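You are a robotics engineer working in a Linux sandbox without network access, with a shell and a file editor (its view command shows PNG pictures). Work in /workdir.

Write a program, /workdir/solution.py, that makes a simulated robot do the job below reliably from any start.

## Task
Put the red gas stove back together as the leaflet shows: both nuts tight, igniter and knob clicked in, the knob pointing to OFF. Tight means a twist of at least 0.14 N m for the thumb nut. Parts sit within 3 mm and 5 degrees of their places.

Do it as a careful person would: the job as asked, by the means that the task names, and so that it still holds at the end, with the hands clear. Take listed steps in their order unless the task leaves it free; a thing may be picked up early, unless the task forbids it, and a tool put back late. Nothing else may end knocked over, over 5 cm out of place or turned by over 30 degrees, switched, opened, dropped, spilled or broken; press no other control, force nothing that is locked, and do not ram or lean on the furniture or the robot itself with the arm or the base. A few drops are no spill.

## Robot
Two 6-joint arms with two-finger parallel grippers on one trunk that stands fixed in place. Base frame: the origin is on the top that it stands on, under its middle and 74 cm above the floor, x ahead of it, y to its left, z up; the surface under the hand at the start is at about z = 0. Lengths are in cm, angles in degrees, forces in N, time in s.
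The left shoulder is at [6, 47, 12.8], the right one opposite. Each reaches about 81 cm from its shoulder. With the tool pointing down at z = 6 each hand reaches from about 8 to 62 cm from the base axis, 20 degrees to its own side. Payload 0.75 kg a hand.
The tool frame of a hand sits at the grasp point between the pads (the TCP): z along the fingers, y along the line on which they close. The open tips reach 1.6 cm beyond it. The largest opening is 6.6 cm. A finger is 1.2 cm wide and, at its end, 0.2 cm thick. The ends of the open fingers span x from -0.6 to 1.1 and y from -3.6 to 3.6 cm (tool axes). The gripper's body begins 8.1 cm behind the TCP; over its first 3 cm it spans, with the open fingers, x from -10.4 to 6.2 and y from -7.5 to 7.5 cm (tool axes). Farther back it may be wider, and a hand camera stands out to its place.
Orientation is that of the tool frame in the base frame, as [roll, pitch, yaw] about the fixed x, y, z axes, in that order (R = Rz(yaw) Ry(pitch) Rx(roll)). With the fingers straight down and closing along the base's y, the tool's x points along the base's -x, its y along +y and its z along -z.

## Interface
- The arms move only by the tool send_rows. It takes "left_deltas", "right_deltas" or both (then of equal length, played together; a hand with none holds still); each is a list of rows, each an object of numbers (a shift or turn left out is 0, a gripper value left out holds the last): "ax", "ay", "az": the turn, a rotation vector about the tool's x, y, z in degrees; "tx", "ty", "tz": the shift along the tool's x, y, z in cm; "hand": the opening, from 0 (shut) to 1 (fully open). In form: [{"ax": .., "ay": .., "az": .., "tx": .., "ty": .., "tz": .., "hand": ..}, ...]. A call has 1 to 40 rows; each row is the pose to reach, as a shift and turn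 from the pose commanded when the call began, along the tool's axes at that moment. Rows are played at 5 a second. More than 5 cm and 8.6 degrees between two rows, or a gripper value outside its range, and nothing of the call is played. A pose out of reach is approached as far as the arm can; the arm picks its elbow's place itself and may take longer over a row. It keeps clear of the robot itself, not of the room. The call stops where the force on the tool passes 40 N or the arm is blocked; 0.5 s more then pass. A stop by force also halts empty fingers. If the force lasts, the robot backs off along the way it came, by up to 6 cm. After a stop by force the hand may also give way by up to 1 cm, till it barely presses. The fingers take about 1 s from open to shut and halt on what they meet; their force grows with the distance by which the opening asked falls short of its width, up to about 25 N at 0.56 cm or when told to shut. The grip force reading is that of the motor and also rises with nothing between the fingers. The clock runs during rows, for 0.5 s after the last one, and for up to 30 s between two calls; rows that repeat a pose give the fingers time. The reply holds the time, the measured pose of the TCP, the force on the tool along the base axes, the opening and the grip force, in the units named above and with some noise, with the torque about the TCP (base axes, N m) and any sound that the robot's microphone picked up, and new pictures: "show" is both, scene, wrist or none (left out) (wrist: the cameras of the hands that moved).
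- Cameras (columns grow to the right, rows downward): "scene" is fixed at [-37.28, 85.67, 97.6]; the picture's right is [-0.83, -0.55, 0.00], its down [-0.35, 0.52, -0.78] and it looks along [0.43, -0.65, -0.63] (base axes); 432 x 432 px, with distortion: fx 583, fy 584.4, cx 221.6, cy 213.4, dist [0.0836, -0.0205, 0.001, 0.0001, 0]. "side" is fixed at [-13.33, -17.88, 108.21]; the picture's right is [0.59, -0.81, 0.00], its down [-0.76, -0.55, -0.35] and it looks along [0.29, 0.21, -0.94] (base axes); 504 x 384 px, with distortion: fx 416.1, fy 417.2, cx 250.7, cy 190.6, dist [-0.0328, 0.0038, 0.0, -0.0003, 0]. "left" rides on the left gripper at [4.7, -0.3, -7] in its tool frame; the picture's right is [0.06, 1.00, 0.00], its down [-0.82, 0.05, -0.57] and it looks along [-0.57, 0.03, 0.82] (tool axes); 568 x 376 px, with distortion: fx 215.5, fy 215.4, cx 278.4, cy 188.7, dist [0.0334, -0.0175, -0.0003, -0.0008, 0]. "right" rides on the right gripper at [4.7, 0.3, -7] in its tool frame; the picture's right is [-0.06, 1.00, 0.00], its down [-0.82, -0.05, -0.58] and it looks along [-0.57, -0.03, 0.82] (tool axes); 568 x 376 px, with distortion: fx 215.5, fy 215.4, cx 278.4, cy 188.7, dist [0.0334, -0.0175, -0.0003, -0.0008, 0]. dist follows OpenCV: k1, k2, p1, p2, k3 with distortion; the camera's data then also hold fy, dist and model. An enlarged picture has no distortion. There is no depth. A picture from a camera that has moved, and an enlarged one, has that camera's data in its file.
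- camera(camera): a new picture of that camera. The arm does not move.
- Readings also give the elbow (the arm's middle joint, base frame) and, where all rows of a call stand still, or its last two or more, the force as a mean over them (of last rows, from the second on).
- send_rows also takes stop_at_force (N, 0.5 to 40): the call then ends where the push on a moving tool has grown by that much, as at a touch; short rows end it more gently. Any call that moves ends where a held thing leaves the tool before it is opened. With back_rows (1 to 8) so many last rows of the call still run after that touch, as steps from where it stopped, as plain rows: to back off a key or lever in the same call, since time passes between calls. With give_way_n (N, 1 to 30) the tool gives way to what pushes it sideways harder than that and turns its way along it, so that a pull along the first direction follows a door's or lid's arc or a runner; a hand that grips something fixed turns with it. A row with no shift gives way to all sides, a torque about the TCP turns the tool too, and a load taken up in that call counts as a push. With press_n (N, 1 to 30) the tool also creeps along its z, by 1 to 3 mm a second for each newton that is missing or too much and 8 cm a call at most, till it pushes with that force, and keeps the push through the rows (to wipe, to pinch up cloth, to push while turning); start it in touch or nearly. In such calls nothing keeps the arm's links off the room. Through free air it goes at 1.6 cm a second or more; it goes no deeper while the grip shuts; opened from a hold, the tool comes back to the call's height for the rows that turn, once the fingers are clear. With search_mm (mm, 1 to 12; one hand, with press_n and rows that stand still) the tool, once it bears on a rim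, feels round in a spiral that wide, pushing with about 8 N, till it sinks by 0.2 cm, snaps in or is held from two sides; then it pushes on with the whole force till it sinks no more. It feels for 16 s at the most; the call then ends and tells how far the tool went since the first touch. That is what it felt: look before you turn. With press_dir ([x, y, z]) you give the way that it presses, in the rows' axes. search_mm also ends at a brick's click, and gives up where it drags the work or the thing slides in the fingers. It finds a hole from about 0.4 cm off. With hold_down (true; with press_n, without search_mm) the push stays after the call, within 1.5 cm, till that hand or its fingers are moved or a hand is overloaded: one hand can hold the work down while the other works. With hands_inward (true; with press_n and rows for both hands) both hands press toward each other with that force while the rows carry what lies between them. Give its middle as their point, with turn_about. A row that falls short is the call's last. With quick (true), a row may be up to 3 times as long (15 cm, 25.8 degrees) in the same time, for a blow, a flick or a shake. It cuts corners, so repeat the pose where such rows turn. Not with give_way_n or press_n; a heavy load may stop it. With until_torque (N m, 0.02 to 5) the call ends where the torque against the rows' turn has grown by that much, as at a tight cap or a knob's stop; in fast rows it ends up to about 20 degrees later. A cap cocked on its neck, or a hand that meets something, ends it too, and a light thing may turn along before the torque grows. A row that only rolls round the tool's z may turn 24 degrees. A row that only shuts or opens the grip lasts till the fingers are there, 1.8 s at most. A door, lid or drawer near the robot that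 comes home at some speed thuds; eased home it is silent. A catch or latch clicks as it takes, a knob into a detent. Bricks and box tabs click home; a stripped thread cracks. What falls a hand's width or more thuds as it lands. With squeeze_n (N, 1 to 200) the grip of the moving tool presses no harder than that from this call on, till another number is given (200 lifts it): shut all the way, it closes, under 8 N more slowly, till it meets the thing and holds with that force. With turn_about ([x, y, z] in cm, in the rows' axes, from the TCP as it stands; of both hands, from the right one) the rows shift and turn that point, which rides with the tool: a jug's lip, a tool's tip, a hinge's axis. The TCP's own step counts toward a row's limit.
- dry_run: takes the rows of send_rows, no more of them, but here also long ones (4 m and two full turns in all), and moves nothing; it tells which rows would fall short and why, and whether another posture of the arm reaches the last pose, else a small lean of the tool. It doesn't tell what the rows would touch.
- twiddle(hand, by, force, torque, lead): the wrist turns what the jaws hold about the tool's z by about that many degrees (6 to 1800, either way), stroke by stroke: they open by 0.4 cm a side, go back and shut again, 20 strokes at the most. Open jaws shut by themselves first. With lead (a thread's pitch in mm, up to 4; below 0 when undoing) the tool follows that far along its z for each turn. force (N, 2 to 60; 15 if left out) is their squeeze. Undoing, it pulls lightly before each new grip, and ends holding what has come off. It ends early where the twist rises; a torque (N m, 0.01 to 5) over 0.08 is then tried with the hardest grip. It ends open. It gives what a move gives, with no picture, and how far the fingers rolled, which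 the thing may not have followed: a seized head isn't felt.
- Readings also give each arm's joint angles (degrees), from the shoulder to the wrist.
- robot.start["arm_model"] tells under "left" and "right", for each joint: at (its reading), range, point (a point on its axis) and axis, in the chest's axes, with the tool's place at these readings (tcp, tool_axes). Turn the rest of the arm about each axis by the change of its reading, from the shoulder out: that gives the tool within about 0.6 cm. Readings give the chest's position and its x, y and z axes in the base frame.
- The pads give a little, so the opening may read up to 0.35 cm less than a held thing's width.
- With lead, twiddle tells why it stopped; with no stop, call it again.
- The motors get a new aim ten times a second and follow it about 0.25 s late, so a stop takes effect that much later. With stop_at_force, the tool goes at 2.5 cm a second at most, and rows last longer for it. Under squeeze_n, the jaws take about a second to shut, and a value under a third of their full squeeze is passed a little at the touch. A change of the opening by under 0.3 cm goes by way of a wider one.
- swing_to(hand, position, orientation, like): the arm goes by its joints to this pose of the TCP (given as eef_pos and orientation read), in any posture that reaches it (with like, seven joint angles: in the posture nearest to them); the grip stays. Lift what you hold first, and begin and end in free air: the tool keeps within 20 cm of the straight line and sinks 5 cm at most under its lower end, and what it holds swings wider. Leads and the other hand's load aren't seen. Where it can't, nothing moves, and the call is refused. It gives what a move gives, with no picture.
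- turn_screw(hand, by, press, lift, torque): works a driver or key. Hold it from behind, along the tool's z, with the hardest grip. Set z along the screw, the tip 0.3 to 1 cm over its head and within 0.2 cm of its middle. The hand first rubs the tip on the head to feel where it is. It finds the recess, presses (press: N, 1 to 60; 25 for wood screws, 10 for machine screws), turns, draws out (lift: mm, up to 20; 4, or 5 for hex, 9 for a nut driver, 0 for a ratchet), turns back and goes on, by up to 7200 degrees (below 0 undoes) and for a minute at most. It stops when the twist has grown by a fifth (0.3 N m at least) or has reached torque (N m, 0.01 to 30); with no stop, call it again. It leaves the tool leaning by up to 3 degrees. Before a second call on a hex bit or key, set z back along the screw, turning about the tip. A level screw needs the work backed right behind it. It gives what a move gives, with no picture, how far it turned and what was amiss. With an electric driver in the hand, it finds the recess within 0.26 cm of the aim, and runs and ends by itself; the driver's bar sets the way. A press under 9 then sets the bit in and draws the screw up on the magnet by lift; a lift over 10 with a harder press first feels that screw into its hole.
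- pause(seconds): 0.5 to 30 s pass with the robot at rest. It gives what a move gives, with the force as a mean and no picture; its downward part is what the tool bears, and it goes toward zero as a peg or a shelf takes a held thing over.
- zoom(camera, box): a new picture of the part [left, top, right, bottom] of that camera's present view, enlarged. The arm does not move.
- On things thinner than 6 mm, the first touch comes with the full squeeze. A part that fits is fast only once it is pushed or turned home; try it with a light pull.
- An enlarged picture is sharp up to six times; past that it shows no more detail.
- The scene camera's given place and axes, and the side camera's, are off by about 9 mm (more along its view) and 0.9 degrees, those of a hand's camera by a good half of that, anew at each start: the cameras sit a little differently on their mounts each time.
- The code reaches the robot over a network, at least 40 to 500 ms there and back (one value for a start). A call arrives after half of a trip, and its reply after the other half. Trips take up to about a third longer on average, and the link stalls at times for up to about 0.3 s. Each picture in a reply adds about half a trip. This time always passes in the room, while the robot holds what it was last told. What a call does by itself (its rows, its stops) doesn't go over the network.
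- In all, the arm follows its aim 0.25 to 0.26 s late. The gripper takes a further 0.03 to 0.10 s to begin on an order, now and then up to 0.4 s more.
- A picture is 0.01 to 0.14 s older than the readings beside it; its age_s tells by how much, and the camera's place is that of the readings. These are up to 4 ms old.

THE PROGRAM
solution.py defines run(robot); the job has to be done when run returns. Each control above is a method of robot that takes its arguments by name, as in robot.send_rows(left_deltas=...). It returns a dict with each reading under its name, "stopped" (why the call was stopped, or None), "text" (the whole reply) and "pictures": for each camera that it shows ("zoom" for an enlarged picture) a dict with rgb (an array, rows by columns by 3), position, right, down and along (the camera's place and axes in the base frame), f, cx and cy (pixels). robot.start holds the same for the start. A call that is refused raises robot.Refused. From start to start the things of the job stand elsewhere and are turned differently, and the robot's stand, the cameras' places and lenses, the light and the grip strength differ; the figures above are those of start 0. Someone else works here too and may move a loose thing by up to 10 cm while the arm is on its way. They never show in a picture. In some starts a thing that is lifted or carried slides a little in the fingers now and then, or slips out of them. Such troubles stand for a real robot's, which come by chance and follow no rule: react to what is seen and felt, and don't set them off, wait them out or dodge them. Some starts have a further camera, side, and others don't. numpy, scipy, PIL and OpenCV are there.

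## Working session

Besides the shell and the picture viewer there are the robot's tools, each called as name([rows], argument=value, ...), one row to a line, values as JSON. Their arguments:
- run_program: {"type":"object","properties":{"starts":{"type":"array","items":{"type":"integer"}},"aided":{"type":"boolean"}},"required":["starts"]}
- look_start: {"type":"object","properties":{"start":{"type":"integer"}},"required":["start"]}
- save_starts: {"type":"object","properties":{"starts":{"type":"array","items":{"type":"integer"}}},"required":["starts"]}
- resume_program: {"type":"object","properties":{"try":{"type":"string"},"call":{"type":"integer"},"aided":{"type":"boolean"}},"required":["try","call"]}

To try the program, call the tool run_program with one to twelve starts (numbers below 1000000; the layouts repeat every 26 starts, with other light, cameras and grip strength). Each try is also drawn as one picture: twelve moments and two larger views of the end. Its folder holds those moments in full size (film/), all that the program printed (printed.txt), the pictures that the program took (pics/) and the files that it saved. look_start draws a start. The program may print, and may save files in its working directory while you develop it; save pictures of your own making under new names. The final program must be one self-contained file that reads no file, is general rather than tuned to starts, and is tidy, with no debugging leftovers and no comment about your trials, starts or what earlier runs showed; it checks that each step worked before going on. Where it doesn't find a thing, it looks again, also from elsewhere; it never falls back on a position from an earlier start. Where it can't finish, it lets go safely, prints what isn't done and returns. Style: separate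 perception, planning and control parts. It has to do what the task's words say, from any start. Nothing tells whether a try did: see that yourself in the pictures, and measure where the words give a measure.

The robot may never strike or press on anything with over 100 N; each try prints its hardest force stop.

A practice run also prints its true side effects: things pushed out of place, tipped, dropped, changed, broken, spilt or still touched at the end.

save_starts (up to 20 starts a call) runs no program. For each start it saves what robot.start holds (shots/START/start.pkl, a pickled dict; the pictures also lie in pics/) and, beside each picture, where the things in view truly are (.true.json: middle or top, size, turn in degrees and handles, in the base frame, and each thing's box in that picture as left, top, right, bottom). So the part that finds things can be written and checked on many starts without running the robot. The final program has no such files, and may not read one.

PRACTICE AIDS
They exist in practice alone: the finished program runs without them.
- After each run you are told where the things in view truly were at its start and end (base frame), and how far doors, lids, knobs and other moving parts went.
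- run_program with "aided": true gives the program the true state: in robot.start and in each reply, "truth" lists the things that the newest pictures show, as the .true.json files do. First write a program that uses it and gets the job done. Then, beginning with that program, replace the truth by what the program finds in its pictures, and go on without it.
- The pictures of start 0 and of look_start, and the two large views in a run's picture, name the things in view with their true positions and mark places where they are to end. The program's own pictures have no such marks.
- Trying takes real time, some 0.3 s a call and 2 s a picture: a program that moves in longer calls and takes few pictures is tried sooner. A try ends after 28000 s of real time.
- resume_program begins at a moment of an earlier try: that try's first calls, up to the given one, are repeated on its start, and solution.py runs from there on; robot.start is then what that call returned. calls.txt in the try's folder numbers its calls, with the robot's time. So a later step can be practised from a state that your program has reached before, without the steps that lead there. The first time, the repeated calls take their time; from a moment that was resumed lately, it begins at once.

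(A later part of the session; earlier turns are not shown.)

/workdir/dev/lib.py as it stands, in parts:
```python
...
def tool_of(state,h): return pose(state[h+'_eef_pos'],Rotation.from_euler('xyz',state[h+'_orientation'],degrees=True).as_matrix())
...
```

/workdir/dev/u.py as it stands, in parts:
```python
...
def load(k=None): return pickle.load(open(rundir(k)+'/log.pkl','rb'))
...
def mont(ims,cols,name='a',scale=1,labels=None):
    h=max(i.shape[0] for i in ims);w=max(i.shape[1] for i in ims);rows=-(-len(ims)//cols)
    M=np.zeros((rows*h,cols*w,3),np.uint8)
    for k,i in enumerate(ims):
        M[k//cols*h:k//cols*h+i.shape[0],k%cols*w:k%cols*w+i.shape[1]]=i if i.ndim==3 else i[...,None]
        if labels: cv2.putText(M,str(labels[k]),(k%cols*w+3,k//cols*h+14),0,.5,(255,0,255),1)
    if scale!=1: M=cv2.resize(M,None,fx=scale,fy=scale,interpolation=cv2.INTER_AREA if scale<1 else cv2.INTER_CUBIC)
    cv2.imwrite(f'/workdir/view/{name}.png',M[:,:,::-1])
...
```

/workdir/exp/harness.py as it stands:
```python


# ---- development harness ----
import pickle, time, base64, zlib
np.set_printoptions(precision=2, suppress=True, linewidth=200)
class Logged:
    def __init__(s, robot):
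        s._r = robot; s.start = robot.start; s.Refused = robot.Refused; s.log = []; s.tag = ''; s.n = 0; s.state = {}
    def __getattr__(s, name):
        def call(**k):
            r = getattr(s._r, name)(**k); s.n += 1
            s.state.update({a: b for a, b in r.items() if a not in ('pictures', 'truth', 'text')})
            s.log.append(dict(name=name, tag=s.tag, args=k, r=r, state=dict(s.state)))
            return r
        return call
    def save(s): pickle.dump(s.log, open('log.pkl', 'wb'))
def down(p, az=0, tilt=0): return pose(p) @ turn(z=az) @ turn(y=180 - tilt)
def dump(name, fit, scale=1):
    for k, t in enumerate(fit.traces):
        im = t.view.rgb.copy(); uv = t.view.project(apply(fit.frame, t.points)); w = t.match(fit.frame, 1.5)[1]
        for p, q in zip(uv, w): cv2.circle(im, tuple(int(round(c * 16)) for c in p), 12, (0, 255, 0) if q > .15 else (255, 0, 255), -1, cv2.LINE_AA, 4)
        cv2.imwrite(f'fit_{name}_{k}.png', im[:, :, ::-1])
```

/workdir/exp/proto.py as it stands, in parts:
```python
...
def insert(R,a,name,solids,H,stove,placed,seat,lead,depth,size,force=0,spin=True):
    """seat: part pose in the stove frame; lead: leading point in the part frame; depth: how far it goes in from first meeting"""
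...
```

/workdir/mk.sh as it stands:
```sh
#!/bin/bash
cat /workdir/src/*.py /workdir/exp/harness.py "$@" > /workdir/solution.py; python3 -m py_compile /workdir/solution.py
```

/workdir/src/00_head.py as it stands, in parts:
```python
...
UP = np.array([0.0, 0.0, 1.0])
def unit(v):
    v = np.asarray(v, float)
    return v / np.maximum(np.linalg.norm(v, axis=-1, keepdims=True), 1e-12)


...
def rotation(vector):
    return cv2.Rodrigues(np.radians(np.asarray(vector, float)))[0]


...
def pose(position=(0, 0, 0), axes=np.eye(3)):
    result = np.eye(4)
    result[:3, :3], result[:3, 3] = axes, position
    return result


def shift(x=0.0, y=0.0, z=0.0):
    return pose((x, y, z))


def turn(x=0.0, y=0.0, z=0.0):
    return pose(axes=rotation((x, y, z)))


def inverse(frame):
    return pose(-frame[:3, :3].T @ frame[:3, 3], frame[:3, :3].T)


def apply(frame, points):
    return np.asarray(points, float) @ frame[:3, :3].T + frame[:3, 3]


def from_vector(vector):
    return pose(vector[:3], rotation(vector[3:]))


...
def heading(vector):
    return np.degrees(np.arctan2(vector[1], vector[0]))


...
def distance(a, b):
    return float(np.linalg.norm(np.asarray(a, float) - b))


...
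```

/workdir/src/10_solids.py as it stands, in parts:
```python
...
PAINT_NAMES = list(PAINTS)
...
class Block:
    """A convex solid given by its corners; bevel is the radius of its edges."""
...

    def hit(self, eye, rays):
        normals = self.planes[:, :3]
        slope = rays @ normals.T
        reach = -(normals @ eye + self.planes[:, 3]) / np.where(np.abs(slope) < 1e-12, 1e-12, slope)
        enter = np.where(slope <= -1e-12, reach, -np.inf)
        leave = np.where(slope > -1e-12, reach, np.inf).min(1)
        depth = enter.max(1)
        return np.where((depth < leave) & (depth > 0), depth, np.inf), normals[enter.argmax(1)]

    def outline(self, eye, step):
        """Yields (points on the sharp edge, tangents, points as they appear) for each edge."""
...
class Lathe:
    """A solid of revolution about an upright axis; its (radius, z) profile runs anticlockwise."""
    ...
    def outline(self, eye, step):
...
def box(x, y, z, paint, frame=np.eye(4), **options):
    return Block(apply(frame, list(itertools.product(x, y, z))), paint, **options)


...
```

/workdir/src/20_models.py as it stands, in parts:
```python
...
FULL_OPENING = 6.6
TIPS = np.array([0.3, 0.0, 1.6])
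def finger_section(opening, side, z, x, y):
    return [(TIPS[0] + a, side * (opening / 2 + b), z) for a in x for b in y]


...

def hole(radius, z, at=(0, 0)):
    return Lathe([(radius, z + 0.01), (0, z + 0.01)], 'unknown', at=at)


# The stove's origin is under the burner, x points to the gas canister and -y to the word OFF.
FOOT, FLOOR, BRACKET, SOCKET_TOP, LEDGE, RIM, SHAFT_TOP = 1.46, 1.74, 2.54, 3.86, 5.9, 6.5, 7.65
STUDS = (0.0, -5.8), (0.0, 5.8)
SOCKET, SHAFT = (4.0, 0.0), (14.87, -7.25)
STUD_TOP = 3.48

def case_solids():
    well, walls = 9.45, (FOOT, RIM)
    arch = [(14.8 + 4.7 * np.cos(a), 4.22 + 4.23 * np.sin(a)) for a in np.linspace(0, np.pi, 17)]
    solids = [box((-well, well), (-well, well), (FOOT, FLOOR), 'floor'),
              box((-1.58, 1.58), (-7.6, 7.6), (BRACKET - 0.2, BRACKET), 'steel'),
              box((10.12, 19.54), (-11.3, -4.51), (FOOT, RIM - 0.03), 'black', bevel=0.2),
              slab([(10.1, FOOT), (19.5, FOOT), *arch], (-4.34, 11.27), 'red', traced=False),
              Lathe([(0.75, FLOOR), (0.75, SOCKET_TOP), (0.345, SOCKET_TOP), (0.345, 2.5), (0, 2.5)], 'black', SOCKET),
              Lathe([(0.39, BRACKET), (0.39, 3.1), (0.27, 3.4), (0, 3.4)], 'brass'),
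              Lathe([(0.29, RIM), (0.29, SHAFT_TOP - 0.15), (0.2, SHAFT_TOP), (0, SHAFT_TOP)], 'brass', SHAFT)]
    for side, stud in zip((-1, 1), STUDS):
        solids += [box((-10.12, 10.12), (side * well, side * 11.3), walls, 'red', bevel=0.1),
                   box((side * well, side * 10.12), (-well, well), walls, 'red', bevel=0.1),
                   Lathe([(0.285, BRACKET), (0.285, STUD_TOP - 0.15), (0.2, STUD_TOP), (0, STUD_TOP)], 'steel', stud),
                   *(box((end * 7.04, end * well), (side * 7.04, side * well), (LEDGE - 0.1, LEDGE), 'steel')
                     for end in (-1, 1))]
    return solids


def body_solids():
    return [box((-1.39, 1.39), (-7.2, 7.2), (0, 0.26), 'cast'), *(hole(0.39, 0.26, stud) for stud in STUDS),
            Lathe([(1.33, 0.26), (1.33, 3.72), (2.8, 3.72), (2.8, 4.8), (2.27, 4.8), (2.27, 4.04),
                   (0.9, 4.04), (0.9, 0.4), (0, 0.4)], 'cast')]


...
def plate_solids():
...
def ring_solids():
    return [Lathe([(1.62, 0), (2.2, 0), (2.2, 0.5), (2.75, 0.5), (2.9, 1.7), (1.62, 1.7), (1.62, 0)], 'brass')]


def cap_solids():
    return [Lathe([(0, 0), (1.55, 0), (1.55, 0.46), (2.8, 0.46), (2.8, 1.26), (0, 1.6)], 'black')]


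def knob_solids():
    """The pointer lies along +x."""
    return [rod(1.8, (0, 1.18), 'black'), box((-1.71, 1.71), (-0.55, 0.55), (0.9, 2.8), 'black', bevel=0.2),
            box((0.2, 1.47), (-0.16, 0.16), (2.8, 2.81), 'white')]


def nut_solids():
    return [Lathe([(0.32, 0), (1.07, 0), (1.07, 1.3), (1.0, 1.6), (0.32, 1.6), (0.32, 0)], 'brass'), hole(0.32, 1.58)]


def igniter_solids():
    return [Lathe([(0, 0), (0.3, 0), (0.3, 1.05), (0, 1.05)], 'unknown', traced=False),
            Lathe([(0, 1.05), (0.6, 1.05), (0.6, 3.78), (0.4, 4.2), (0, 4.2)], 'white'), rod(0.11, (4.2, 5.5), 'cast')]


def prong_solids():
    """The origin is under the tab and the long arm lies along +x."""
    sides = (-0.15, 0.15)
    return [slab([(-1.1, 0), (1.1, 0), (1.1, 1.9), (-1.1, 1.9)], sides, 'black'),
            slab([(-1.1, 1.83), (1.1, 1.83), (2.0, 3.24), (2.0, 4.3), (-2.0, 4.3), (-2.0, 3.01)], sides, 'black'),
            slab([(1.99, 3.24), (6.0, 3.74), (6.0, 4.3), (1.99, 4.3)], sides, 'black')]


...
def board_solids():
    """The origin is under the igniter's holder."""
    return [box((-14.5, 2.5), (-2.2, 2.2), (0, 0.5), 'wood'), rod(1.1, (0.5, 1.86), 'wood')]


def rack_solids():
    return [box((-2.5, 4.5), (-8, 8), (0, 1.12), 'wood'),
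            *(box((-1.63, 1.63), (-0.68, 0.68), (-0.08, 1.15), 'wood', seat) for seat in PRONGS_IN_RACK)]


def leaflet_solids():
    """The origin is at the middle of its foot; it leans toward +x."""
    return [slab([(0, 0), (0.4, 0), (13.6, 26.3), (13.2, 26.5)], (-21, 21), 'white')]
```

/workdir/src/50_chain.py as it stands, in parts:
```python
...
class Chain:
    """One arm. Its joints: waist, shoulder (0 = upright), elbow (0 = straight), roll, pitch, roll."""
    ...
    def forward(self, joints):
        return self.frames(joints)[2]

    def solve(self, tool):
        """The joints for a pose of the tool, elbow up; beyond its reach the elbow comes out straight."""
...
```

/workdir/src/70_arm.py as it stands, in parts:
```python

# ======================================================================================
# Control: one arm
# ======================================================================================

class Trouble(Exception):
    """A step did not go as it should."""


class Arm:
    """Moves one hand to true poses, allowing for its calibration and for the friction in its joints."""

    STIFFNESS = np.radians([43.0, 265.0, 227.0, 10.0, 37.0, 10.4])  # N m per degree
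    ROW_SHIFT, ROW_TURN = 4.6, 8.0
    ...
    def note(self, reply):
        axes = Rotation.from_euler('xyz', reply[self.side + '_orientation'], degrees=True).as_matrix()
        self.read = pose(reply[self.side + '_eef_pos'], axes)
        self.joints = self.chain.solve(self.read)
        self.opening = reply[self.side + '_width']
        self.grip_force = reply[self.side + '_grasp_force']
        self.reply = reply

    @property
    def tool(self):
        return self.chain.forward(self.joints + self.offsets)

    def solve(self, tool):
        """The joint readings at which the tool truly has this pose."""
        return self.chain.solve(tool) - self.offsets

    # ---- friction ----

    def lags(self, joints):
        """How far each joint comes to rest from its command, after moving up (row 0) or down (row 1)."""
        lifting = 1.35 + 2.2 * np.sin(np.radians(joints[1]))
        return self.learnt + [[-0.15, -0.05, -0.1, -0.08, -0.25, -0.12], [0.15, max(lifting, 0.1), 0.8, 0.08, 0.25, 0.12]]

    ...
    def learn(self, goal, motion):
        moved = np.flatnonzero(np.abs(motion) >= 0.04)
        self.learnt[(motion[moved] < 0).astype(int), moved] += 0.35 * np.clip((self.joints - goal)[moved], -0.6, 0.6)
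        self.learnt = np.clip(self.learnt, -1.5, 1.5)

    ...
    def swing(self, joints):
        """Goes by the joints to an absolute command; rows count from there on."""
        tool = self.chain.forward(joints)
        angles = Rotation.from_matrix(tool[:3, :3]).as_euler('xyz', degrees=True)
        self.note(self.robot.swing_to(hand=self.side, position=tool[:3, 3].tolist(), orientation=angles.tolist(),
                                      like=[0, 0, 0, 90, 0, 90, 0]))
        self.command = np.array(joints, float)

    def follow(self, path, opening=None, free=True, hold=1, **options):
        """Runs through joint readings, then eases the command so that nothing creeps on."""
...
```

```bash
cd /workdir/dev && cat > lag5.py <<'EOF'
from lib import *
np.set_printoptions(precision=2)
run,h=sys.argv[1:3]
L=load(run);st=pickle.load(open('../shots/8/start.pkl','rb'));c=Chain(st['arm_model'][h],np.array(st['chest position']))
cmd=None;prev=None
for n,e in enumerate(L):
    a=e['args']
    if e['name']=='swing_to' and a['hand']==h: cmd=pose(a['position'],Rotation.from_euler('xyz',a['orientation'],degrees=True).as_matrix())
    if h+'_eef_pos' not in e['state']: continue
    T=tool_of(e['state'],h);q=c.solve(T)
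    if h+'_deltas' in a:
        r=a[h+'_deltas'][-1];cmd=cmd@from_vector([r[k] for k in('tx','ty','tz','ax','ay','az')])
        print(n,e['tag'],'lag',q-c.solve(cmd),rotation(-q[0]*UP)@(T[:3,3]-cmd[:3,3]),e['state'][h+'_joint angles'] if n%8==0 else '')
EOF
python3 lag5.py 011_start8 right; python3 -c "
from u import *
L=load('011_start8');print(L[5]['r']['text'])"
```

```text
2  lag [ 0.11  1.18  0.06  0.1   0.01 -0.08] [-0.01  0.14 -1.18] 
3 holdfar lag [ 0.11  1.29 -0.14 -0.    0.19  0.01] [-0.02  0.11 -1.19] 
4 holdfar lag [ 0.11  1.28 -0.11 -0.    0.17  0.01] [-0.02  0.11 -1.2 ] 
5 holdfar lag [ 0.11  1.28 -0.08 -0.    0.14  0.01] [-0.02  0.11 -1.21] 
6 holdfar lag [ 0.14  1.22  0.06 -0.1   0.06  0.03] [-0.03  0.1  -1.23] 
7 holdfar lag [ 0.14  1.22  0.09 -0.1   0.03  0.03] [-0.03  0.1  -1.24] 
8 holdfar lag [ 0.13  1.23  0.09 -0.1   0.02  0.02] [-0.03  0.09 -1.25] [-19.9, 47.3, 0.0, 35.6, -0.1, 96.6, -0.1]
9 repfar lag [ 0.1   2.49  0.83 -0.1  -0.23 -0.01] [-0.27  0.06 -2.86] 
10 repfar lag [ 0.09  2.64  0.13 -0.   -0.07 -0.01] [-0.11  0.09 -2.65] 
11 repfar lag [ 0.08  2.61  0.67 -0.   -0.18 -0.02] [-0.24  0.07 -2.89] 
12 repfar lag [ 0.08  2.75  0.24  0.1   0.01 -0.01] [-0.18  0.11 -2.81] 
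13 repfar lag [ 0.03  3.27 -0.55 -0.    0.57 -0.07] [-0.16  0.03 -2.91] 
14 repfar lag [ 0.05  3.07 -0.1  -0.1   0.14 -0.06] [-0.14  0.02 -2.94] 
15 repfar lag [ 0.06  2.59  0.69 -0.   -0.28 -0.04] [-0.21  0.05 -2.88] 
16 repfar lag [ 0.05  2.73  0.62 -0.   -0.15 -0.05] [-0.25  0.05 -2.98] [-20.0, 50.4, 0.0, 36.5, 0.0, 96.4, -0.1]
17 j2far lag [ 0.04  0.12  0.67 -0.   -0.09 -0.06] [-0.16  0.04 -0.47] 
18 j2far lag [ 0.04  0.51 -0.03  0.2   0.11 -0.04] [-0.04  0.11 -0.49] 
19 j2far lag [ 0.06  0.37  0.24  0.1  -0.11 -0.03] [-0.04  0.1  -0.49] 
20 j2far lag [ 0.02  0.24  0.12  0.1   0.14 -0.07] [-0.09  0.06 -0.3 ] 
21 j2far lag [ 0.02  0.88 -0.3   0.1   0.33 -0.07] [-0.04  0.05 -0.7 ] 
22 j2far lag [ 0.02  0.86 -0.2  -0.    0.24 -0.08] [-0.04  0.02 -0.74] 
23 j2far lag [ 0.01 -0.16  1.42  0.1  -0.55 -0.08] [-0.22  0.04 -0.58] 
24 j2far lag [ 0.01  1.04 -0.52  0.1   0.28 -0.08] [ 0.03  0.05 -0.75] [-20.0, 48.7, 0.0, 35.0, 0.1, 96.7, -0.1]
25 j5far lag [-0.02  2.53 -0.17 -0.2  -0.16 -0.05] [ 0.09 -0.09 -2.39] 
26 j5far lag [ 0.01  2.32  0.41 -0.2   0.16 -0.01] [-0.19 -0.06 -2.49] 
27 j5far lag [-0.01  2.43  0.25 -0.2  -0.28 -0.03] [ 0.01 -0.08 -2.51] 
28 j5far lag [ 0.02  2.36  0.36 -0.2  -0.12  0.  ] [-0.08 -0.05 -2.5 ] 
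29 j5far lag [ 0.04  2.3   0.44 -0.2  -0.14 -0.08] [-0.09 -0.03 -2.48] 
30 j5far lag [-0.01  2.2   0.36 -0.3  -0.35 -0.04] [ 0.01 -0.11 -2.34] 
31 j5far lag [ 0.01  2.23  0.83 -0.   -0.36 -0.09] [-0.13  0.01 -2.62] 
32 j5far lag [ 0.04  2.13 -0.16 -0.2   0.22 -0.09] [-0.04 -0.03 -2.01] [-20.0, 48.3, 0.0, 35.3, -0.2, 96.7, -0.1]
34 j5far lag [-0.02  1.17  0.39  0.1  -0.17 -0.27] [-0.15  0.02 -1.01] 
35 holdmid lag [-0.05  1.19  0.32  0.1  -0.12 -0.3 ] [-0.13  0.   -0.99] 
36 holdmid lag [-0.05  1.2   0.27  0.1  -0.07 -0.31] [-0.12 -0.   -0.97] 
37 holdmid lag [-0.05  1.13  0.34  0.11 -0.18 -0.31] [-0.12 -0.   -0.96] 
38 holdmid lag [-0.1   1.17  0.27  0.11 -0.15 -0.35] [-0.09 -0.04 -0.95] 
39 holdmid lag [-0.1   1.16  0.26  0.11 -0.13 -0.25] [-0.09 -0.04 -0.94] 
40 holdmid lag [-0.1   1.15  0.25  0.11 -0.11 -0.25] [-0.09 -0.04 -0.93] [-20.1, 10.9, 0.0, 97.1, 0.1, 72.1, -0.4]
41 repmid lag [-0.02 -0.14  0.5  -0.11 -0.26 -0.08] [-0.16 -0.05 -0.15] 
42 repmid lag [-0.03  0.15  0.01  0.1   0.14 -0.16] [-0.06  0.01 -0.11] 
43 repmid lag [-0.02  0.1  -0.1   0.1   0.4  -0.15] [-0.09  0.02 -0.02] 
44 repmid lag [ 0.09  0.11 -0.14 -0.21  0.42  0.05] [-0.08 -0.01 -0.01] 
45 repmid lag [ 0.17  0.07 -0.31  0.    0.45  0.07] [0.   0.12 0.11] 
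46 repmid lag [ 0.04  0.17 -0.3   0.1   0.43 -0.09] [0.   0.06 0.03] 
47 repmid lag [ 0.06  0.11 -0.08  0.1   0.36 -0.07] [-0.09  0.08 -0.04] 
48 repmid lag [ 0.04  0.27 -0.05 -0.11 -0.01 -0.03] [ 0.03 -0.01 -0.16] [-20.0, 11.0, 0.0, 97.0, -0.1, 72.2, -0.1]
49 j2mid lag [ 0.05  0.16  0.44 -0.   -0.1  -0.05] [-0.19  0.04 -0.33] 
50 j2mid lag [ 0.04 -0.15  0.43 -0.1  -0.08 -0.02] [-0.19 -0.   -0.11] 
51 j2mid lag [ 0.08  0.22  0.38 -0.21 -0.09  0.04] [-0.16 -0.02 -0.34] 
52 j2mid lag [ 0.05  0.11  0.17 -0.    0.12  0.05] [-0.13  0.04 -0.16] 
53 j2mid lag [ 0.06  0.16  0.21 -0.11  0.02  0.1 ] [-0.12  0.01 -0.22] 
54 j2mid lag [-0.06  0.29  0.17  0.1   0.04 -0.19] [-0.1  -0.01 -0.29] 
55 j2mid lag [-0.05  0.07  0.21  0.11  0.03 -0.18] [-0.12  0.   -0.15] 
56 j2mid lag [-0.03  0.06  0.29 -0.1  -0.16 -0.1 ] [-0.09 -0.06 -0.19] [-20.1, 10.8, 0.0, 97.0, -0.1, 72.0, -0.2]
57 j5mid lag [-0.03  1.57  0.28 -0.32 -0.15  0.26] [-0.09 -0.13 -1.24] 
58 j5mid lag [-0.05  1.51  0.32 -0.21 -0.34  0.02] [-0.05 -0.1  -1.22] 
59 j5mid lag [-0.02  1.47  0.34 -0.21 -0.31  0.04] [-0.06 -0.09 -1.2 ] 
60 j5mid lag [-0.02  1.45  0.33 -0.31 -0.48 -0.02] [ 0.   -0.12 -1.18] 
61 j5mid lag [ 0.01  1.4   0.38 -0.1  -0.18 -0.05] [-0.13 -0.02 -1.17] 
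62 j5mid lag [ 0.04  1.35  0.39 -0.1  -0.24 -0.03] [-0.11 -0.01 -1.14] 
63 j5mid lag [ 0.01  1.36  0.34  0.   -0.3  -0.19] [-0.07  0.01 -1.12] 
64 j5mid lag [ 0.02  1.37  0.3  -0.21 -0.07  0.08] [-0.13 -0.06 -1.11] [-20.0, 10.6, 0.0, 97.1, -0.2, 72.1, 0.0]
time_s: 8.8
left_eef_pos: [39.68, 46.98, 30.45]
left_orientation: [179.7, -0.7, -179.9]
left_ft_force: [1.3, -0.3, 1.1]
left_mean force: [1.62, -0.01, 1.71]
left_wrist_torque: [-0.03, 0.15, -0.01]
left_width: 6.58
left_grasp_force: 0.0
left_joint angles: [0.2, -2.1, 0.0, 77.7, -0.3, 105.1, 0.2]
left_elbow: [10.81, 46.92, 42.74]
right_eef_pos: [58.72, -66.08, 12.53]
right_orientation: [180.0, 0.6, 160.1]
right_ft_force: [0.8, -0.9, 1.5]
right_mean force: [1.36, -0.29, 0.91]
right_wrist_torque: [0.07, 0.0, 0.01]
right_width: 6.6
right_grasp_force: 0.2
right_joint angles: [-19.9, 47.3, 0.0, 35.5, 0.0, 96.6, -0.1]
right_elbow: [30.54, -55.99, 28.71]
right joints allow a turn about the tool's z of: [170.0, -170.0]
chest position: [-0.01, -0.0, 12.78]
chest axes: [[1.0, 0.0, 0.0], [0.0, 1.0, 0.0], [0.0, 0.0, 1.0]]
```

```bash
cd /workdir
python3 - <<'EOF'
import re
p='src/10_solids.py';s=open(p).read()
s=s.replace('''    def hit(self, eye, rays):
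        normals = self.planes[:, :3]''','''    def moved(self, frame):
        return Block(apply(frame, self.corners), PAINT_NAMES[self.paint], self.bevel, self.traced)

    def gap(self, points):
        """How far points are outside; below zero within."""
        return (points @ self.planes[:, :3].T + self.planes[:, 3]).max(1)

    def skin(self, step):
        return np.concatenate([np.linspace(a, b, int(distance(a, b) / step) + 2) for a, b, _, _ in self.edges])

    def hit(self, eye, rays):
        normals = self.planes[:, :3]''')
s=s.replace('''    def hit(self, eye, rays):
        eye = eye - self.axis
''','''    def moved(self, frame):
        """This solid under a frame that stands upright."""
        x, y, z = apply(frame, self.axis)
        return Lathe(self.profile + (0, z), PAINT_NAMES[self.paint], (x, y), self.traced)

    def gap(self, points):
        flat = np.c_[np.linalg.norm((points - self.axis)[:, :2], axis=1), points[:, 2]]
        offset, run = flat[:, None] - self.profile[:-1], np.diff(self.profile, axis=0)
        share = np.clip((offset * run).sum(2) / (run * run).sum(1), 0, 1)
        nearest = np.linalg.norm(offset - share[..., None] * run, axis=2).min(1)
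        level = offset[..., 1] / np.where(run[:, 1] == 0, 1e-9, run[:, 1])
        walls_outside = ((level >= 0) & (level < 1) & (level * run[:, 0] > offset[..., 0])).sum(1)
        return np.where(walls_outside % 2, -nearest, nearest)

    def skin(self, step):
        return np.concatenate([points for points, _, _ in self.outline(self.axis + 100 * UP, step)])

    def hit(self, eye, rays):
        eye = eye - self.axis
''')
s=s.rstrip('\n')+'''


def least_gap(points, bodies, enough):
    """The smallest gap between the points and the bodies or the table; wider than enough counts as enough."""
    least = min(enough, points[:, 2].min())
    for solids, frame in bodies:
        local = apply(inverse(frame), points)
        for solid in solids:
            near = local[((local - solid.centre) ** 2).sum(1) < (solid.radius + max(least, 0)) ** 2]
            if len(near):
                least = min(least, solid.gap(near).min())
    return least
'''
open(p,'w').write(s)
EOF
python3 - <<'EOF'
import sys;sys.path.insert(0,'/workdir/dev')
from u import *
import pickle
ims=[]
for s in (0,8,11,16):
    st=pickle.load(open(f'/workdir/shots/{s}/start.pkl','rb'))
    for c in('scene','side'):
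        if c in st['pictures']: ims.append(st['pictures'][c]['rgb'])
mont(ims,4,scale=.85)
EOF
```

```text
(no output)
```

View /workdir/view/a.png

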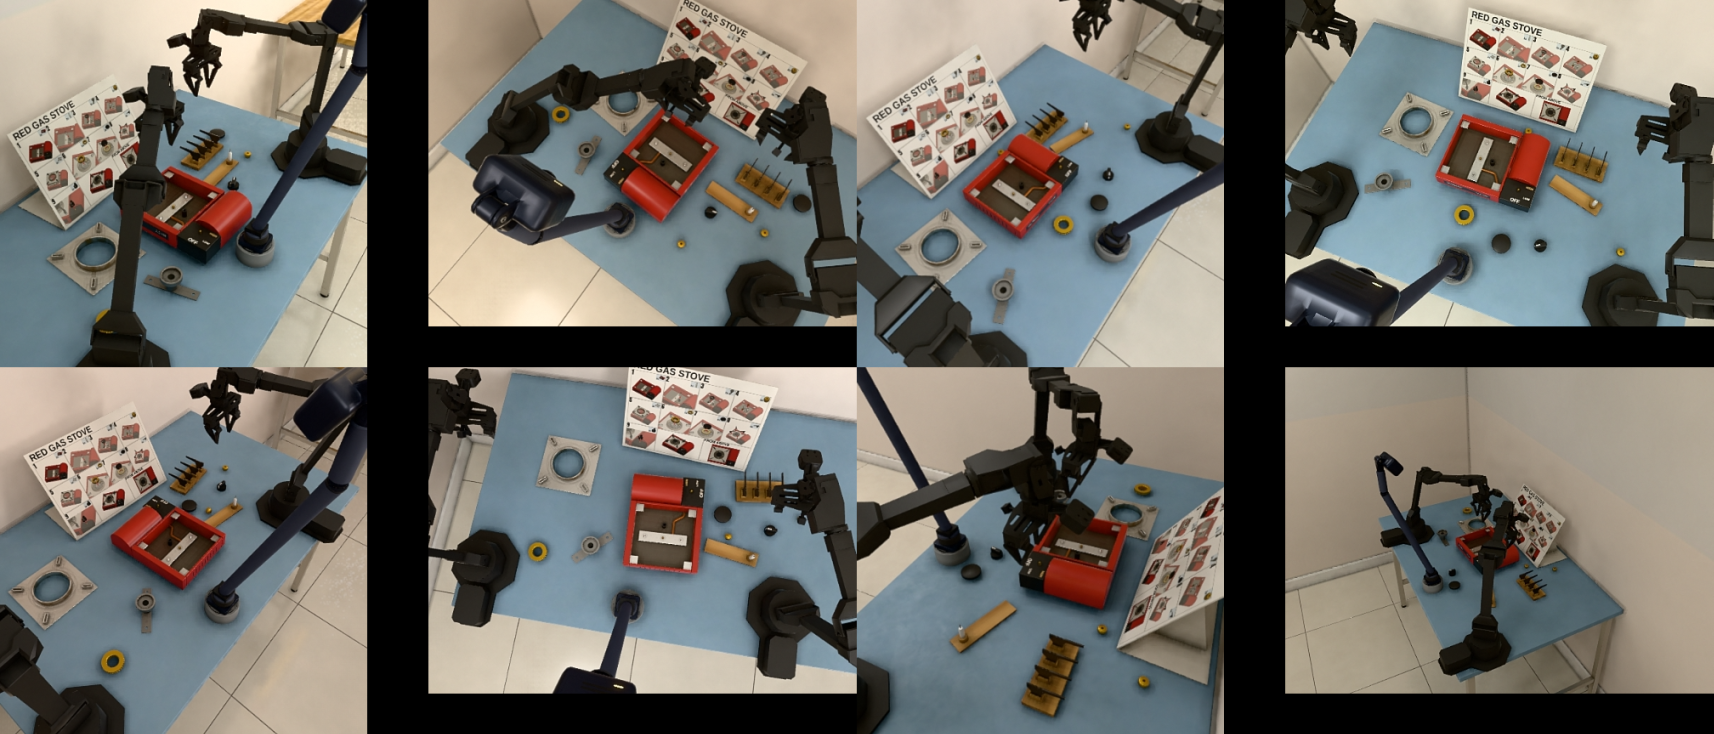

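```bash
cd /workdir && python3 - <<'EOF'
p='src/20_models.py';s=open(p).read()
s=s.replace("1.46, 1.74, 2.54, 3.86, 5.9, 6.5, 7.65","1.51, 1.79, 2.59, 3.91, 5.95, 6.55, 7.7").replace("STUD_TOP = 3.48","STUD_TOP = 3.53").replace("4.22 + 4.23","4.27 + 4.23")
s=s.replace("(0.39, 3.1), (0.27, 3.4), (0, 3.4)","(0.39, 3.15), (0.27, 3.45), (0, 3.45)")
s=s.replace("""    return [Lathe([(0.32, 0), (1.07, 0), (1.07, 1.3), (1.0, 1.6), (0.32, 1.6), (0.32, 0)], 'brass'), hole(0.32, 1.58)]""",
"""    return [Lathe([(0.32, 0), (0.7, 0), (0.7, 0.45), (1.07, 0.45), (1.07, 1.35), (0.95, 1.6), (0.32, 1.6), (0.32, 0)],
                  'brass'), hole(0.32, 1.58)]""")
s=s.replace('''def hole(radius''','''def grid(x, y, z, step):
    """Points that fill a box."""
    return np.array(list(itertools.product(*(np.linspace(a, b, int((b - a) / step) + 2) for a, b in (x, y, z)))))


def finger_points(opening):
    """Points on the fingers, in the tool's frame."""
    points = []
    for z in np.r_[np.linspace(TIPS[2], -2.5, 11), np.linspace(-3.4, -8, 6)]:
        back, front, inner, outer = (np.interp(-z, (-TIPS[2], 2.5, 4.3, 5.4), row) for row in (
            (-0.5, -1.93, -2.6, -3.0), (0.5, 1.29, 1.65, 2.6), (0.0, 0.39, 0.55, 0.6), (0.17, 1.94, 2.7, 2.8)))
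        for side in (-1, 1):
            points += finger_section(opening, side, z, np.linspace(back, front, 5), (inner, outer))
    return np.array(points)


HAND_POINTS = np.concatenate([grid((-10.4, 6.2), (-3.5, 3.5), (-12, -8.1), 2.5), grid((3.2, 6.2), (-2, 2), (-7, -6), 2),
                              grid((-3.5, 3.5), (-7.5, 7.5), (-12, -8.1), 2.5), grid((-3, 3), (-3, 3), (-22, -14), 3)])


def robot_solids(shoulders):
    """The pole in the middle and the arms' stands."""
    stands = [Lathe([(0, 0), (10.8, 0), (10.8, 1.2), (6.5, 1.2), (6.5, 16), (0, 16)], 'finger', shoulder[:2])
              for shoulder in shoulders]
    return [Lathe([(0, 0), (4.8, 0), (4.8, 5), (3.5, 12), (2.5, 60), (0, 60)], 'finger'), *stands]


def hole(radius''')
s=s.rstrip('\n')+'''


@dataclass(eq=False)
class Kind:
    """A kind of thing and the way to hold it."""

    name: str
    solids: list
    period: float = 360.0  # the turn after which it looks the same; 0 for a round thing
    grips: tuple = ()      # (point between the pads, heading of the hand) for upright grasps
    width: float = 0.0     # between the pads when held
    gape: float = 0.0      # opening of the fingers round it
    rests: tuple = (np.eye(4),)  # ways in which it can lie on the table

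    def __post_init__(self):
        self.skin = np.concatenate([solid.skin(1.0) for solid in self.solids])
        self.middle = (self.skin.min(0) + self.skin.max(0)) / 2
        self.size = 2 * np.linalg.norm(self.skin - self.middle, axis=1).max()
        self.turns = [turn(z=angle) for angle in np.arange(0, 360, self.period or 15)]


def across(point, headings=(0, 180)):
    return [(np.array(point, float), angle) for angle in headings]


CASE = Kind('stove', case_solids())
LEAFLET = Kind('leaflet', leaflet_solids())
BOARD = Kind('parts board', board_solids())
RACK = Kind('prong rack', rack_solids())
IGNITER = Kind('igniter', igniter_solids(), 0, across((0, 0, 2.6), (0,)), 1.1, 3.2)
BODY = Kind('burner body', body_solids(), 180, across((0, 0, 4.1), range(0, 180, 15)), 5.56, FULL_OPENING)
NUT = Kind('thumb nut', nut_solids(), 0, across((0, 0, 1.05), (0,)), 2.11, 3.6,
           (np.eye(4), shift(x=-0.9, z=1.07) @ turn(y=90)))
PLATE = Kind('drip plate', plate_solids(), 90,
             [grip for angle in range(-30, 31, 15)
              for grip in across(rotation(angle * UP) @ (5.35, 0, 1.15), (angle + 90, angle - 90))], 0.3, 2.2)
RING = Kind('flame ring', ring_solids(), 0, across((0, 0, 1.15), (0,)), 5.7, FULL_OPENING)
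CAP = Kind('burner cap', cap_solids(), 0, across((0, 0, 1.05), (0,)), 5.55, FULL_OPENING)
PRONG = Kind('pan prong', prong_solids(), 360, across((0.3, 0, 2.8)), 0.25, 2.0, ())
KNOB = Kind('stove knob', knob_solids(), 360, across((0, 0, 2.0)), 1.05, 3.0)


class Thing:
    """A thing and its pose, given in the frame of what holds it: another thing, a hand or, if None, the table."""

    def __init__(self, kind, local, holder=None):
        self.kind, self.local, self.holder = kind, local, holder

    @property
    def frame(self):
        return self.local if self.holder is None else self.holder.frame @ self.local

    def put(self, frame, holder=None):
        self.local = frame if holder is None else inverse(holder.frame) @ frame
        self.holder = holder

    def rides_on(self, other):
        return self.holder is other or (isinstance(self.holder, Thing) and self.holder.rides_on(other))


@dataclass
class Seat:
    """A place for a thing, in the frame of its holder."""

    holder: Thing
    local: np.ndarray
    depth: float = 0.0  # how far the thing sinks after it first meets the holder
    push: float = 0.0   # the force, in N, that it may take to get it home
    lean: float = 45.0  # the most that the hand may lean there

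    @property
    def frame(self):
        return self.local if self.holder is None else self.holder.frame @ self.local


class Scene:
    """What is known to be on the table."""

    def __init__(self, shoulders):
        self.robot = (robot_solids(shoulders), np.eye(4))
        self.things = []

    def all(self, kind):
        return [thing for thing in self.things if thing.kind is kind]

    def one(self, kind):
        return next(iter(self.all(kind)), None)

    def bodies(self, *left_out):
        return [(thing.kind.solids, thing.frame) for thing in self.things if thing not in left_out]

    def obstacles(self, *left_out):
        return [*self.bodies(*left_out), self.robot]
'''
open(p,'w').write(s)
EOF
cat > src/60_plans.py <<'EOF'


# ======================================================================================
# Planning: grasps and ways
# ======================================================================================

PAD = np.array([0.3, 0.0, 1.1])  # the point between the pads, in the tool's frame


def hand_pose(position, azimuth=0.0, lean=0.0):
    """The tool pointing down, its camera looking along azimuth; a lean points the fingers that way too."""
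    return pose(position) @ turn(z=azimuth) @ turn(y=180 - lean)


def raised(frame, height):
    return shift(z=height) @ frame


def drawn_in(arm, tool):
    """The pose itself, or the nearest one toward the shoulder that the arm reaches."""
    inward = pose(0.5 * unit((arm.chain.shoulder - tool[:3, 3]) * (1, 1, 0)))
    for _ in range(80):
        if arm.chain.solve(tool)[2] > 18:
            break
        tool = inward @ tool
    return tool


def clearance(tool, opening, obstacles):
    """The room round the hand in cm; its body counts with 1 cm less than its fingers, and 2 cm is plenty."""
    return min(least_gap(apply(tool, finger_points(opening)), obstacles, 2.0),
               least_gap(apply(tool, HAND_POINTS), obstacles, 3.0) - 1.0)


def plan_way(arm, goal, obstacles, load=None):
    """Joint readings that lead over the obstacles to the goal; load holds the points of a held thing."""
    outline = np.concatenate([finger_points(arm.opening), HAND_POINTS, *([] if load is None else [load])])
    chain = arm.chain

    def room(joints):
        return least_gap(apply(chain.forward(joints + arm.offsets), outline), obstacles, 3.0)

    def climb(tool, height, radius):
        rise = max(height - tool[2, 3], 0)
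        steps = [arm.solve(drawn_in(arm, raised(tool, part))) for part in np.linspace(0, rise, int(rise / 3) + 2)[1:]]
        top = drawn_in(arm, raised(tool, rise))
        inward = (chain.shoulder - top[:3, 3]) * (1, 1, 0)
        if np.linalg.norm(inward) > radius:
            steps.append(arm.solve(pose(inward - radius * unit(inward)) @ top))
        return [np.clip(step, chain.LOWEST + 2, chain.HIGHEST - 2) for step in steps]

    end = arm.solve(goal)
    ends = room(arm.joints), room(end)
    ways = [[end]] + [climb(arm.tool, height, radius) + climb(goal, height, radius)[::-1] + [end]
                      for height in (10, 15, 20, 25, 31) for radius in (np.inf, 33)]
    best, best_slack = None, -np.inf
    for way in ways:
        steps = np.concatenate([np.linspace(a, b, int(np.abs(b - a).max() / 3) + 2)[1:]
                                for a, b in zip([arm.joints, *way], way)])
        places = np.array([apply(chain.forward(step + arm.offsets), TIPS) for step in steps])
        asides = [np.linalg.norm((places - apply(tool, TIPS))[:, :2], axis=1) for tool in (arm.tool, goal)]
        needed = np.minimum(np.minimum(*(0.8 * gap - 0.15 + 0.3 * aside for gap, aside in zip(ends, asides))), 2.5)
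        slack = min(room(step) - need for step, need in zip(steps, needed))
        if slack > best_slack:
            best, best_slack = way, slack
        if slack >= 0:
            break
    if best_slack < -1.5:
        raise Trouble(f'no free way for the {arm.side} arm')
    return best


@dataclass
class Move:
    """One arm takes a thing, seen as source, with the tool at grasp in its frame, and brings it to the seat."""

    arm: object
    grasp: np.ndarray
    source: np.ndarray
    seat: Seat
    cost: float


def grasps(kind, most_lean):
    """(cost, tool in the thing's frame) for the ways to hold it."""
    return [((lean / 15) ** 2 + 0.3 * (lean < 0), hand_pose(point, azimuth, lean) @ pose(-PAD))
            for point, azimuth in kind.grips for lean in (0, 8, 16, 24, 32, 40, -8, -16, -24, -32, -40)
            if abs(lean) <= most_lean]


def strain(arm, tool):
    """A cost for how near to its limits the arm is at this pose and just above it."""
    joints = arm.chain.solve(tool)
    room = min(arm.chain.room(joints), arm.chain.room(arm.chain.solve(raised(tool, 2.5))))
    return np.inf if room < 2 else max(14 - room, 0) ** 2 / 40 + (joints[5] / 200) ** 2 + (joints[3] / 100) ** 2


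def best_turn(arm, kind, frame, grasp, obstacles):
    """(cost, pose) of the best among the equal poses of a thing, for the hand to be at it."""
    best = np.inf, frame
    options = [(strain(arm, frame @ spin @ grasp), frame @ spin) for spin in kind.turns]
    for cost, option in sorted(options, key=lambda entry: entry[0]):
        if cost >= best[0]:
            break
        room = clearance(option @ grasp, kind.gape, obstacles)
        if room > 0.05:
            best = min(best, (cost + 0.2 / room, option), key=lambda entry: entry[0])
    return best


def plan_move(arms, kind, source, seat, obstacles):
    """The best way for one of the arms to bring a thing from source to the seat, or None."""
    best = None
    for extra, grasp in sorted(grasps(kind, seat.lean), key=lambda entry: entry[0]):
        for arm in arms:
            if best and extra >= best.cost:
                return best
            taking, taken = best_turn(arm, kind, source, grasp, obstacles)
            if np.isfinite(taking):
                cost = extra + taking + best_turn(arm, kind, seat.frame, grasp, obstacles)[0]
                if cost < (best.cost if best else np.inf):
                    best = Move(arm, grasp, taken, seat, cost)
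    return best
EOF
python3 - <<'EOF'
p='/workdir/src/70_arm.py';s=open(p).read()
s=s.replace('''class Trouble(Exception):
    """A step did not go as it should."""


''','')
s=s.replace('''        lifting = 1.35 + 2.2 * np.sin(np.radians(joints[1]))
        return self.learnt + [[-0.15, -0.05, -0.1, -0.08, -0.25, -0.12], [0.15, max(lifting, 0.1), 0.8, 0.08, 0.25, 0.12]]''',
'''        lean = np.sin(np.radians(joints[1]))
        return self.learnt + [[-0.15, 0.05 + 0.35 * lean, -0.1, -0.08, -0.25, -0.12],
                              [0.15, max(1.25 + 1.9 * lean, 0.2), 0.8, 0.08, 0.25, 0.12]]''')
s=s.replace("+= 0.35 * np.clip","+= 0.25 * np.clip")
s=s.replace('''    def solve(self, tool):
        """The joint readings''','''    @property
    def frame(self):
        return self.tool

    def solve(self, tool):
        """The joint readings''')
open(p,'w').write(s)
p='/workdir/src/00_head.py';s=open(p).read()
s=s.replace('''

# ======================================================================================
# Geometry''','''

class Trouble(Exception):
    """A step did not go as it should."""


# ======================================================================================
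# Geometry''')
open(p,'w').write(s)
EOF
cat > exp/aid.py <<'EOF'
NAMES={'red stove case':CASE,'burner body':BODY,'drip plate':PLATE,'flame ring':RING,'burner cap':CAP,'pan prong':PRONG,'igniter':IGNITER,'stove knob':KNOB,'thumb nut':NUT,'prong rack':RACK,'parts board':BOARD,'leaflet':LEAFLET}
def true_frame(t):
    k=NAMES[t['name']];F=shift(*t['centre'][:2])@turn(z=t['yaw'])
    if k is CASE: return F@shift(-4.7)
    if k is LEAFLET: return F@turn(z=90)@shift(-9.65)
    if k is BOARD: return F@shift(6)
    if k is RACK: return F@turn(z=90)@shift(-1)
    if k is KNOB: return F@turn(z=-90)
    if k is PRONG: return F@turn(z=180)@shift(-2,0,1.2)
    if k is IGNITER: return F@shift(z=.8)
    if k is NUT and t['tilt']>45: return F@NUT.rests[1]
    return F
EOF
cat > dev/mklay.py <<'EOF'
import json,pickle,base64,zlib
L={}
for s in range(26):
    T={}
    for c in ['side','scene','left','right']:
        for t in json.load(open(f'/workdir/shots/{s}/pics/000_{c}.true.json'))['things']: T[(t['name'],tuple(t['centre']))]={k:t[k] for k in('name','centre','yaw','tilt')}
    st=pickle.load(open(f'/workdir/shots/{s}/start.pkl','rb'))
    L[s]=(list(T.values()),st['left_eef_pos']+st['right_eef_pos'])
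    if len(T)!=16: print(s,len(T),[n for n in('leaflet',) if n not in [k[0] for k in T]])
open('/workdir/exp/layouts.py','w').write('LAYOUTS='+repr(L)+'\n')
EOF
python3 dev/mklay.py; python3 - <<'EOF'
import pickle
for s in (0,26,8,34,60,1008,5555,17,77777,11,123456,8):
    st=pickle.load(open(f'/workdir/shots/{s}/start.pkl','rb'));print(s,s%26,st['left_eef_pos'],st['right_eef_pos'],list(st['pictures']))
EOF
```

```text
6 15 ['leaflet']
8 15 ['leaflet']
18 15 ['leaflet']
22 15 ['leaflet']
0 0 [29.04, 1.07, 24.42] [33.08, -25.63, 28.63] ['scene', 'right', 'left', 'side']
26 0 [39.65, 46.95, 24.34] [33.99, -31.69, 24.69] ['scene', 'right', 'left', 'side']
8 8 [39.69, 46.96, 30.5] [37.17, -38.72, 31.01] ['scene', 'right', 'left', 'side']
34 8 [39.67, 46.96, 28.61] [36.51, -40.74, 29.08] ['scene', 'right', 'left', 'side']
60 8 [39.55, 46.98, 20.44] [23.87, -34.39, 36.46] ['scene', 'right', 'left', 'side']
1008 20 [39.6, 47.09, 20.48] [27.93, -31.24, 35.37] ['scene', 'right', 'left', 'side']
5555 17 [34.73, 7.22, 24.3] [31.32, -16.64, 24.58] ['scene', 'right', 'left', 'side']
17 17 [33.44, 11.78, 24.39] [30.85, -17.45, 24.53] ['scene', 'right', 'left', 'side']
77777 11 [39.55, 47.07, 20.4] [26.35, -32.5, 35.08] ['scene', 'right', 'left', 'side']
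11 11 [39.62, 47.04, 24.24] [30.99, -38.56, 24.77] ['scene', 'right', 'left', 'side']
123456 8 [39.61, 46.95, 24.18] [36.21, -42.18, 24.65] ['scene', 'right', 'left', 'side']
8 8 [39.69, 46.96, 30.5] [37.17, -38.72, 31.01] ['scene', 'right', 'left', 'side']
```

```bash
cd /workdir && cat > exp/e8.py <<'EOF'
def run(robot):
    R=Logged(robot)
    try:
        A=[Arm(R,h) for h in('left','right')];scene=Scene([a.chain.shoulder for a in A])
        def at(a,bearing,r,z,lean=0,roll=0): return hand_pose(a.chain.shoulder*[1,1,0]+r*rotation(bearing*UP)[:,0]+z*UP,bearing+roll,lean)
        for a in A: a.swing(a.solve(at(a,a.joints[0],16,28,-10)))
        truth=list(robot.start['truth'])
        for a,s in zip(A,(1,-1)):
            R.tag='survey'
            for b in(100,55,10,-35,-80):
                a.follow([a.solve(at(a,s*b,15,29,-14))],opening=6.6,show='wrist');truth+=a.reply['truth']
            for k in(CASE,LEAFLET):
                if not scene.one(k): scene.things+=[Thing(k,true_frame(t)) for t in truth if NAMES[t['name']] is k][:1]
            c=scene.one(CASE).frame[:3,3];d=heading(c-a.chain.shoulder);r=np.hypot(*(c-a.chain.shoulder)[:2]);R.tag='cal'
            for back,roll,lean,z in[(9,0,0,20),(9,75,0,19),(9,-75,0,19),(13,0,25,15)]:
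                T=drawn_in(a,at(a,d,r-back,z,lean,roll))
                while clearance(T,6.6,scene.obstacles())<2: T=pose(-rotation(d*UP)[:,0])@T
                a.follow(plan_way(a,T,scene.obstacles()),show='wrist')
            R.tag='park';a.follow(plan_way(a,at(a,s*15,25,22),scene.obstacles()))
    finally: R.save()
EOF
./mk.sh exp/aid.py exp/e8.py
```

```text
(no output)
```

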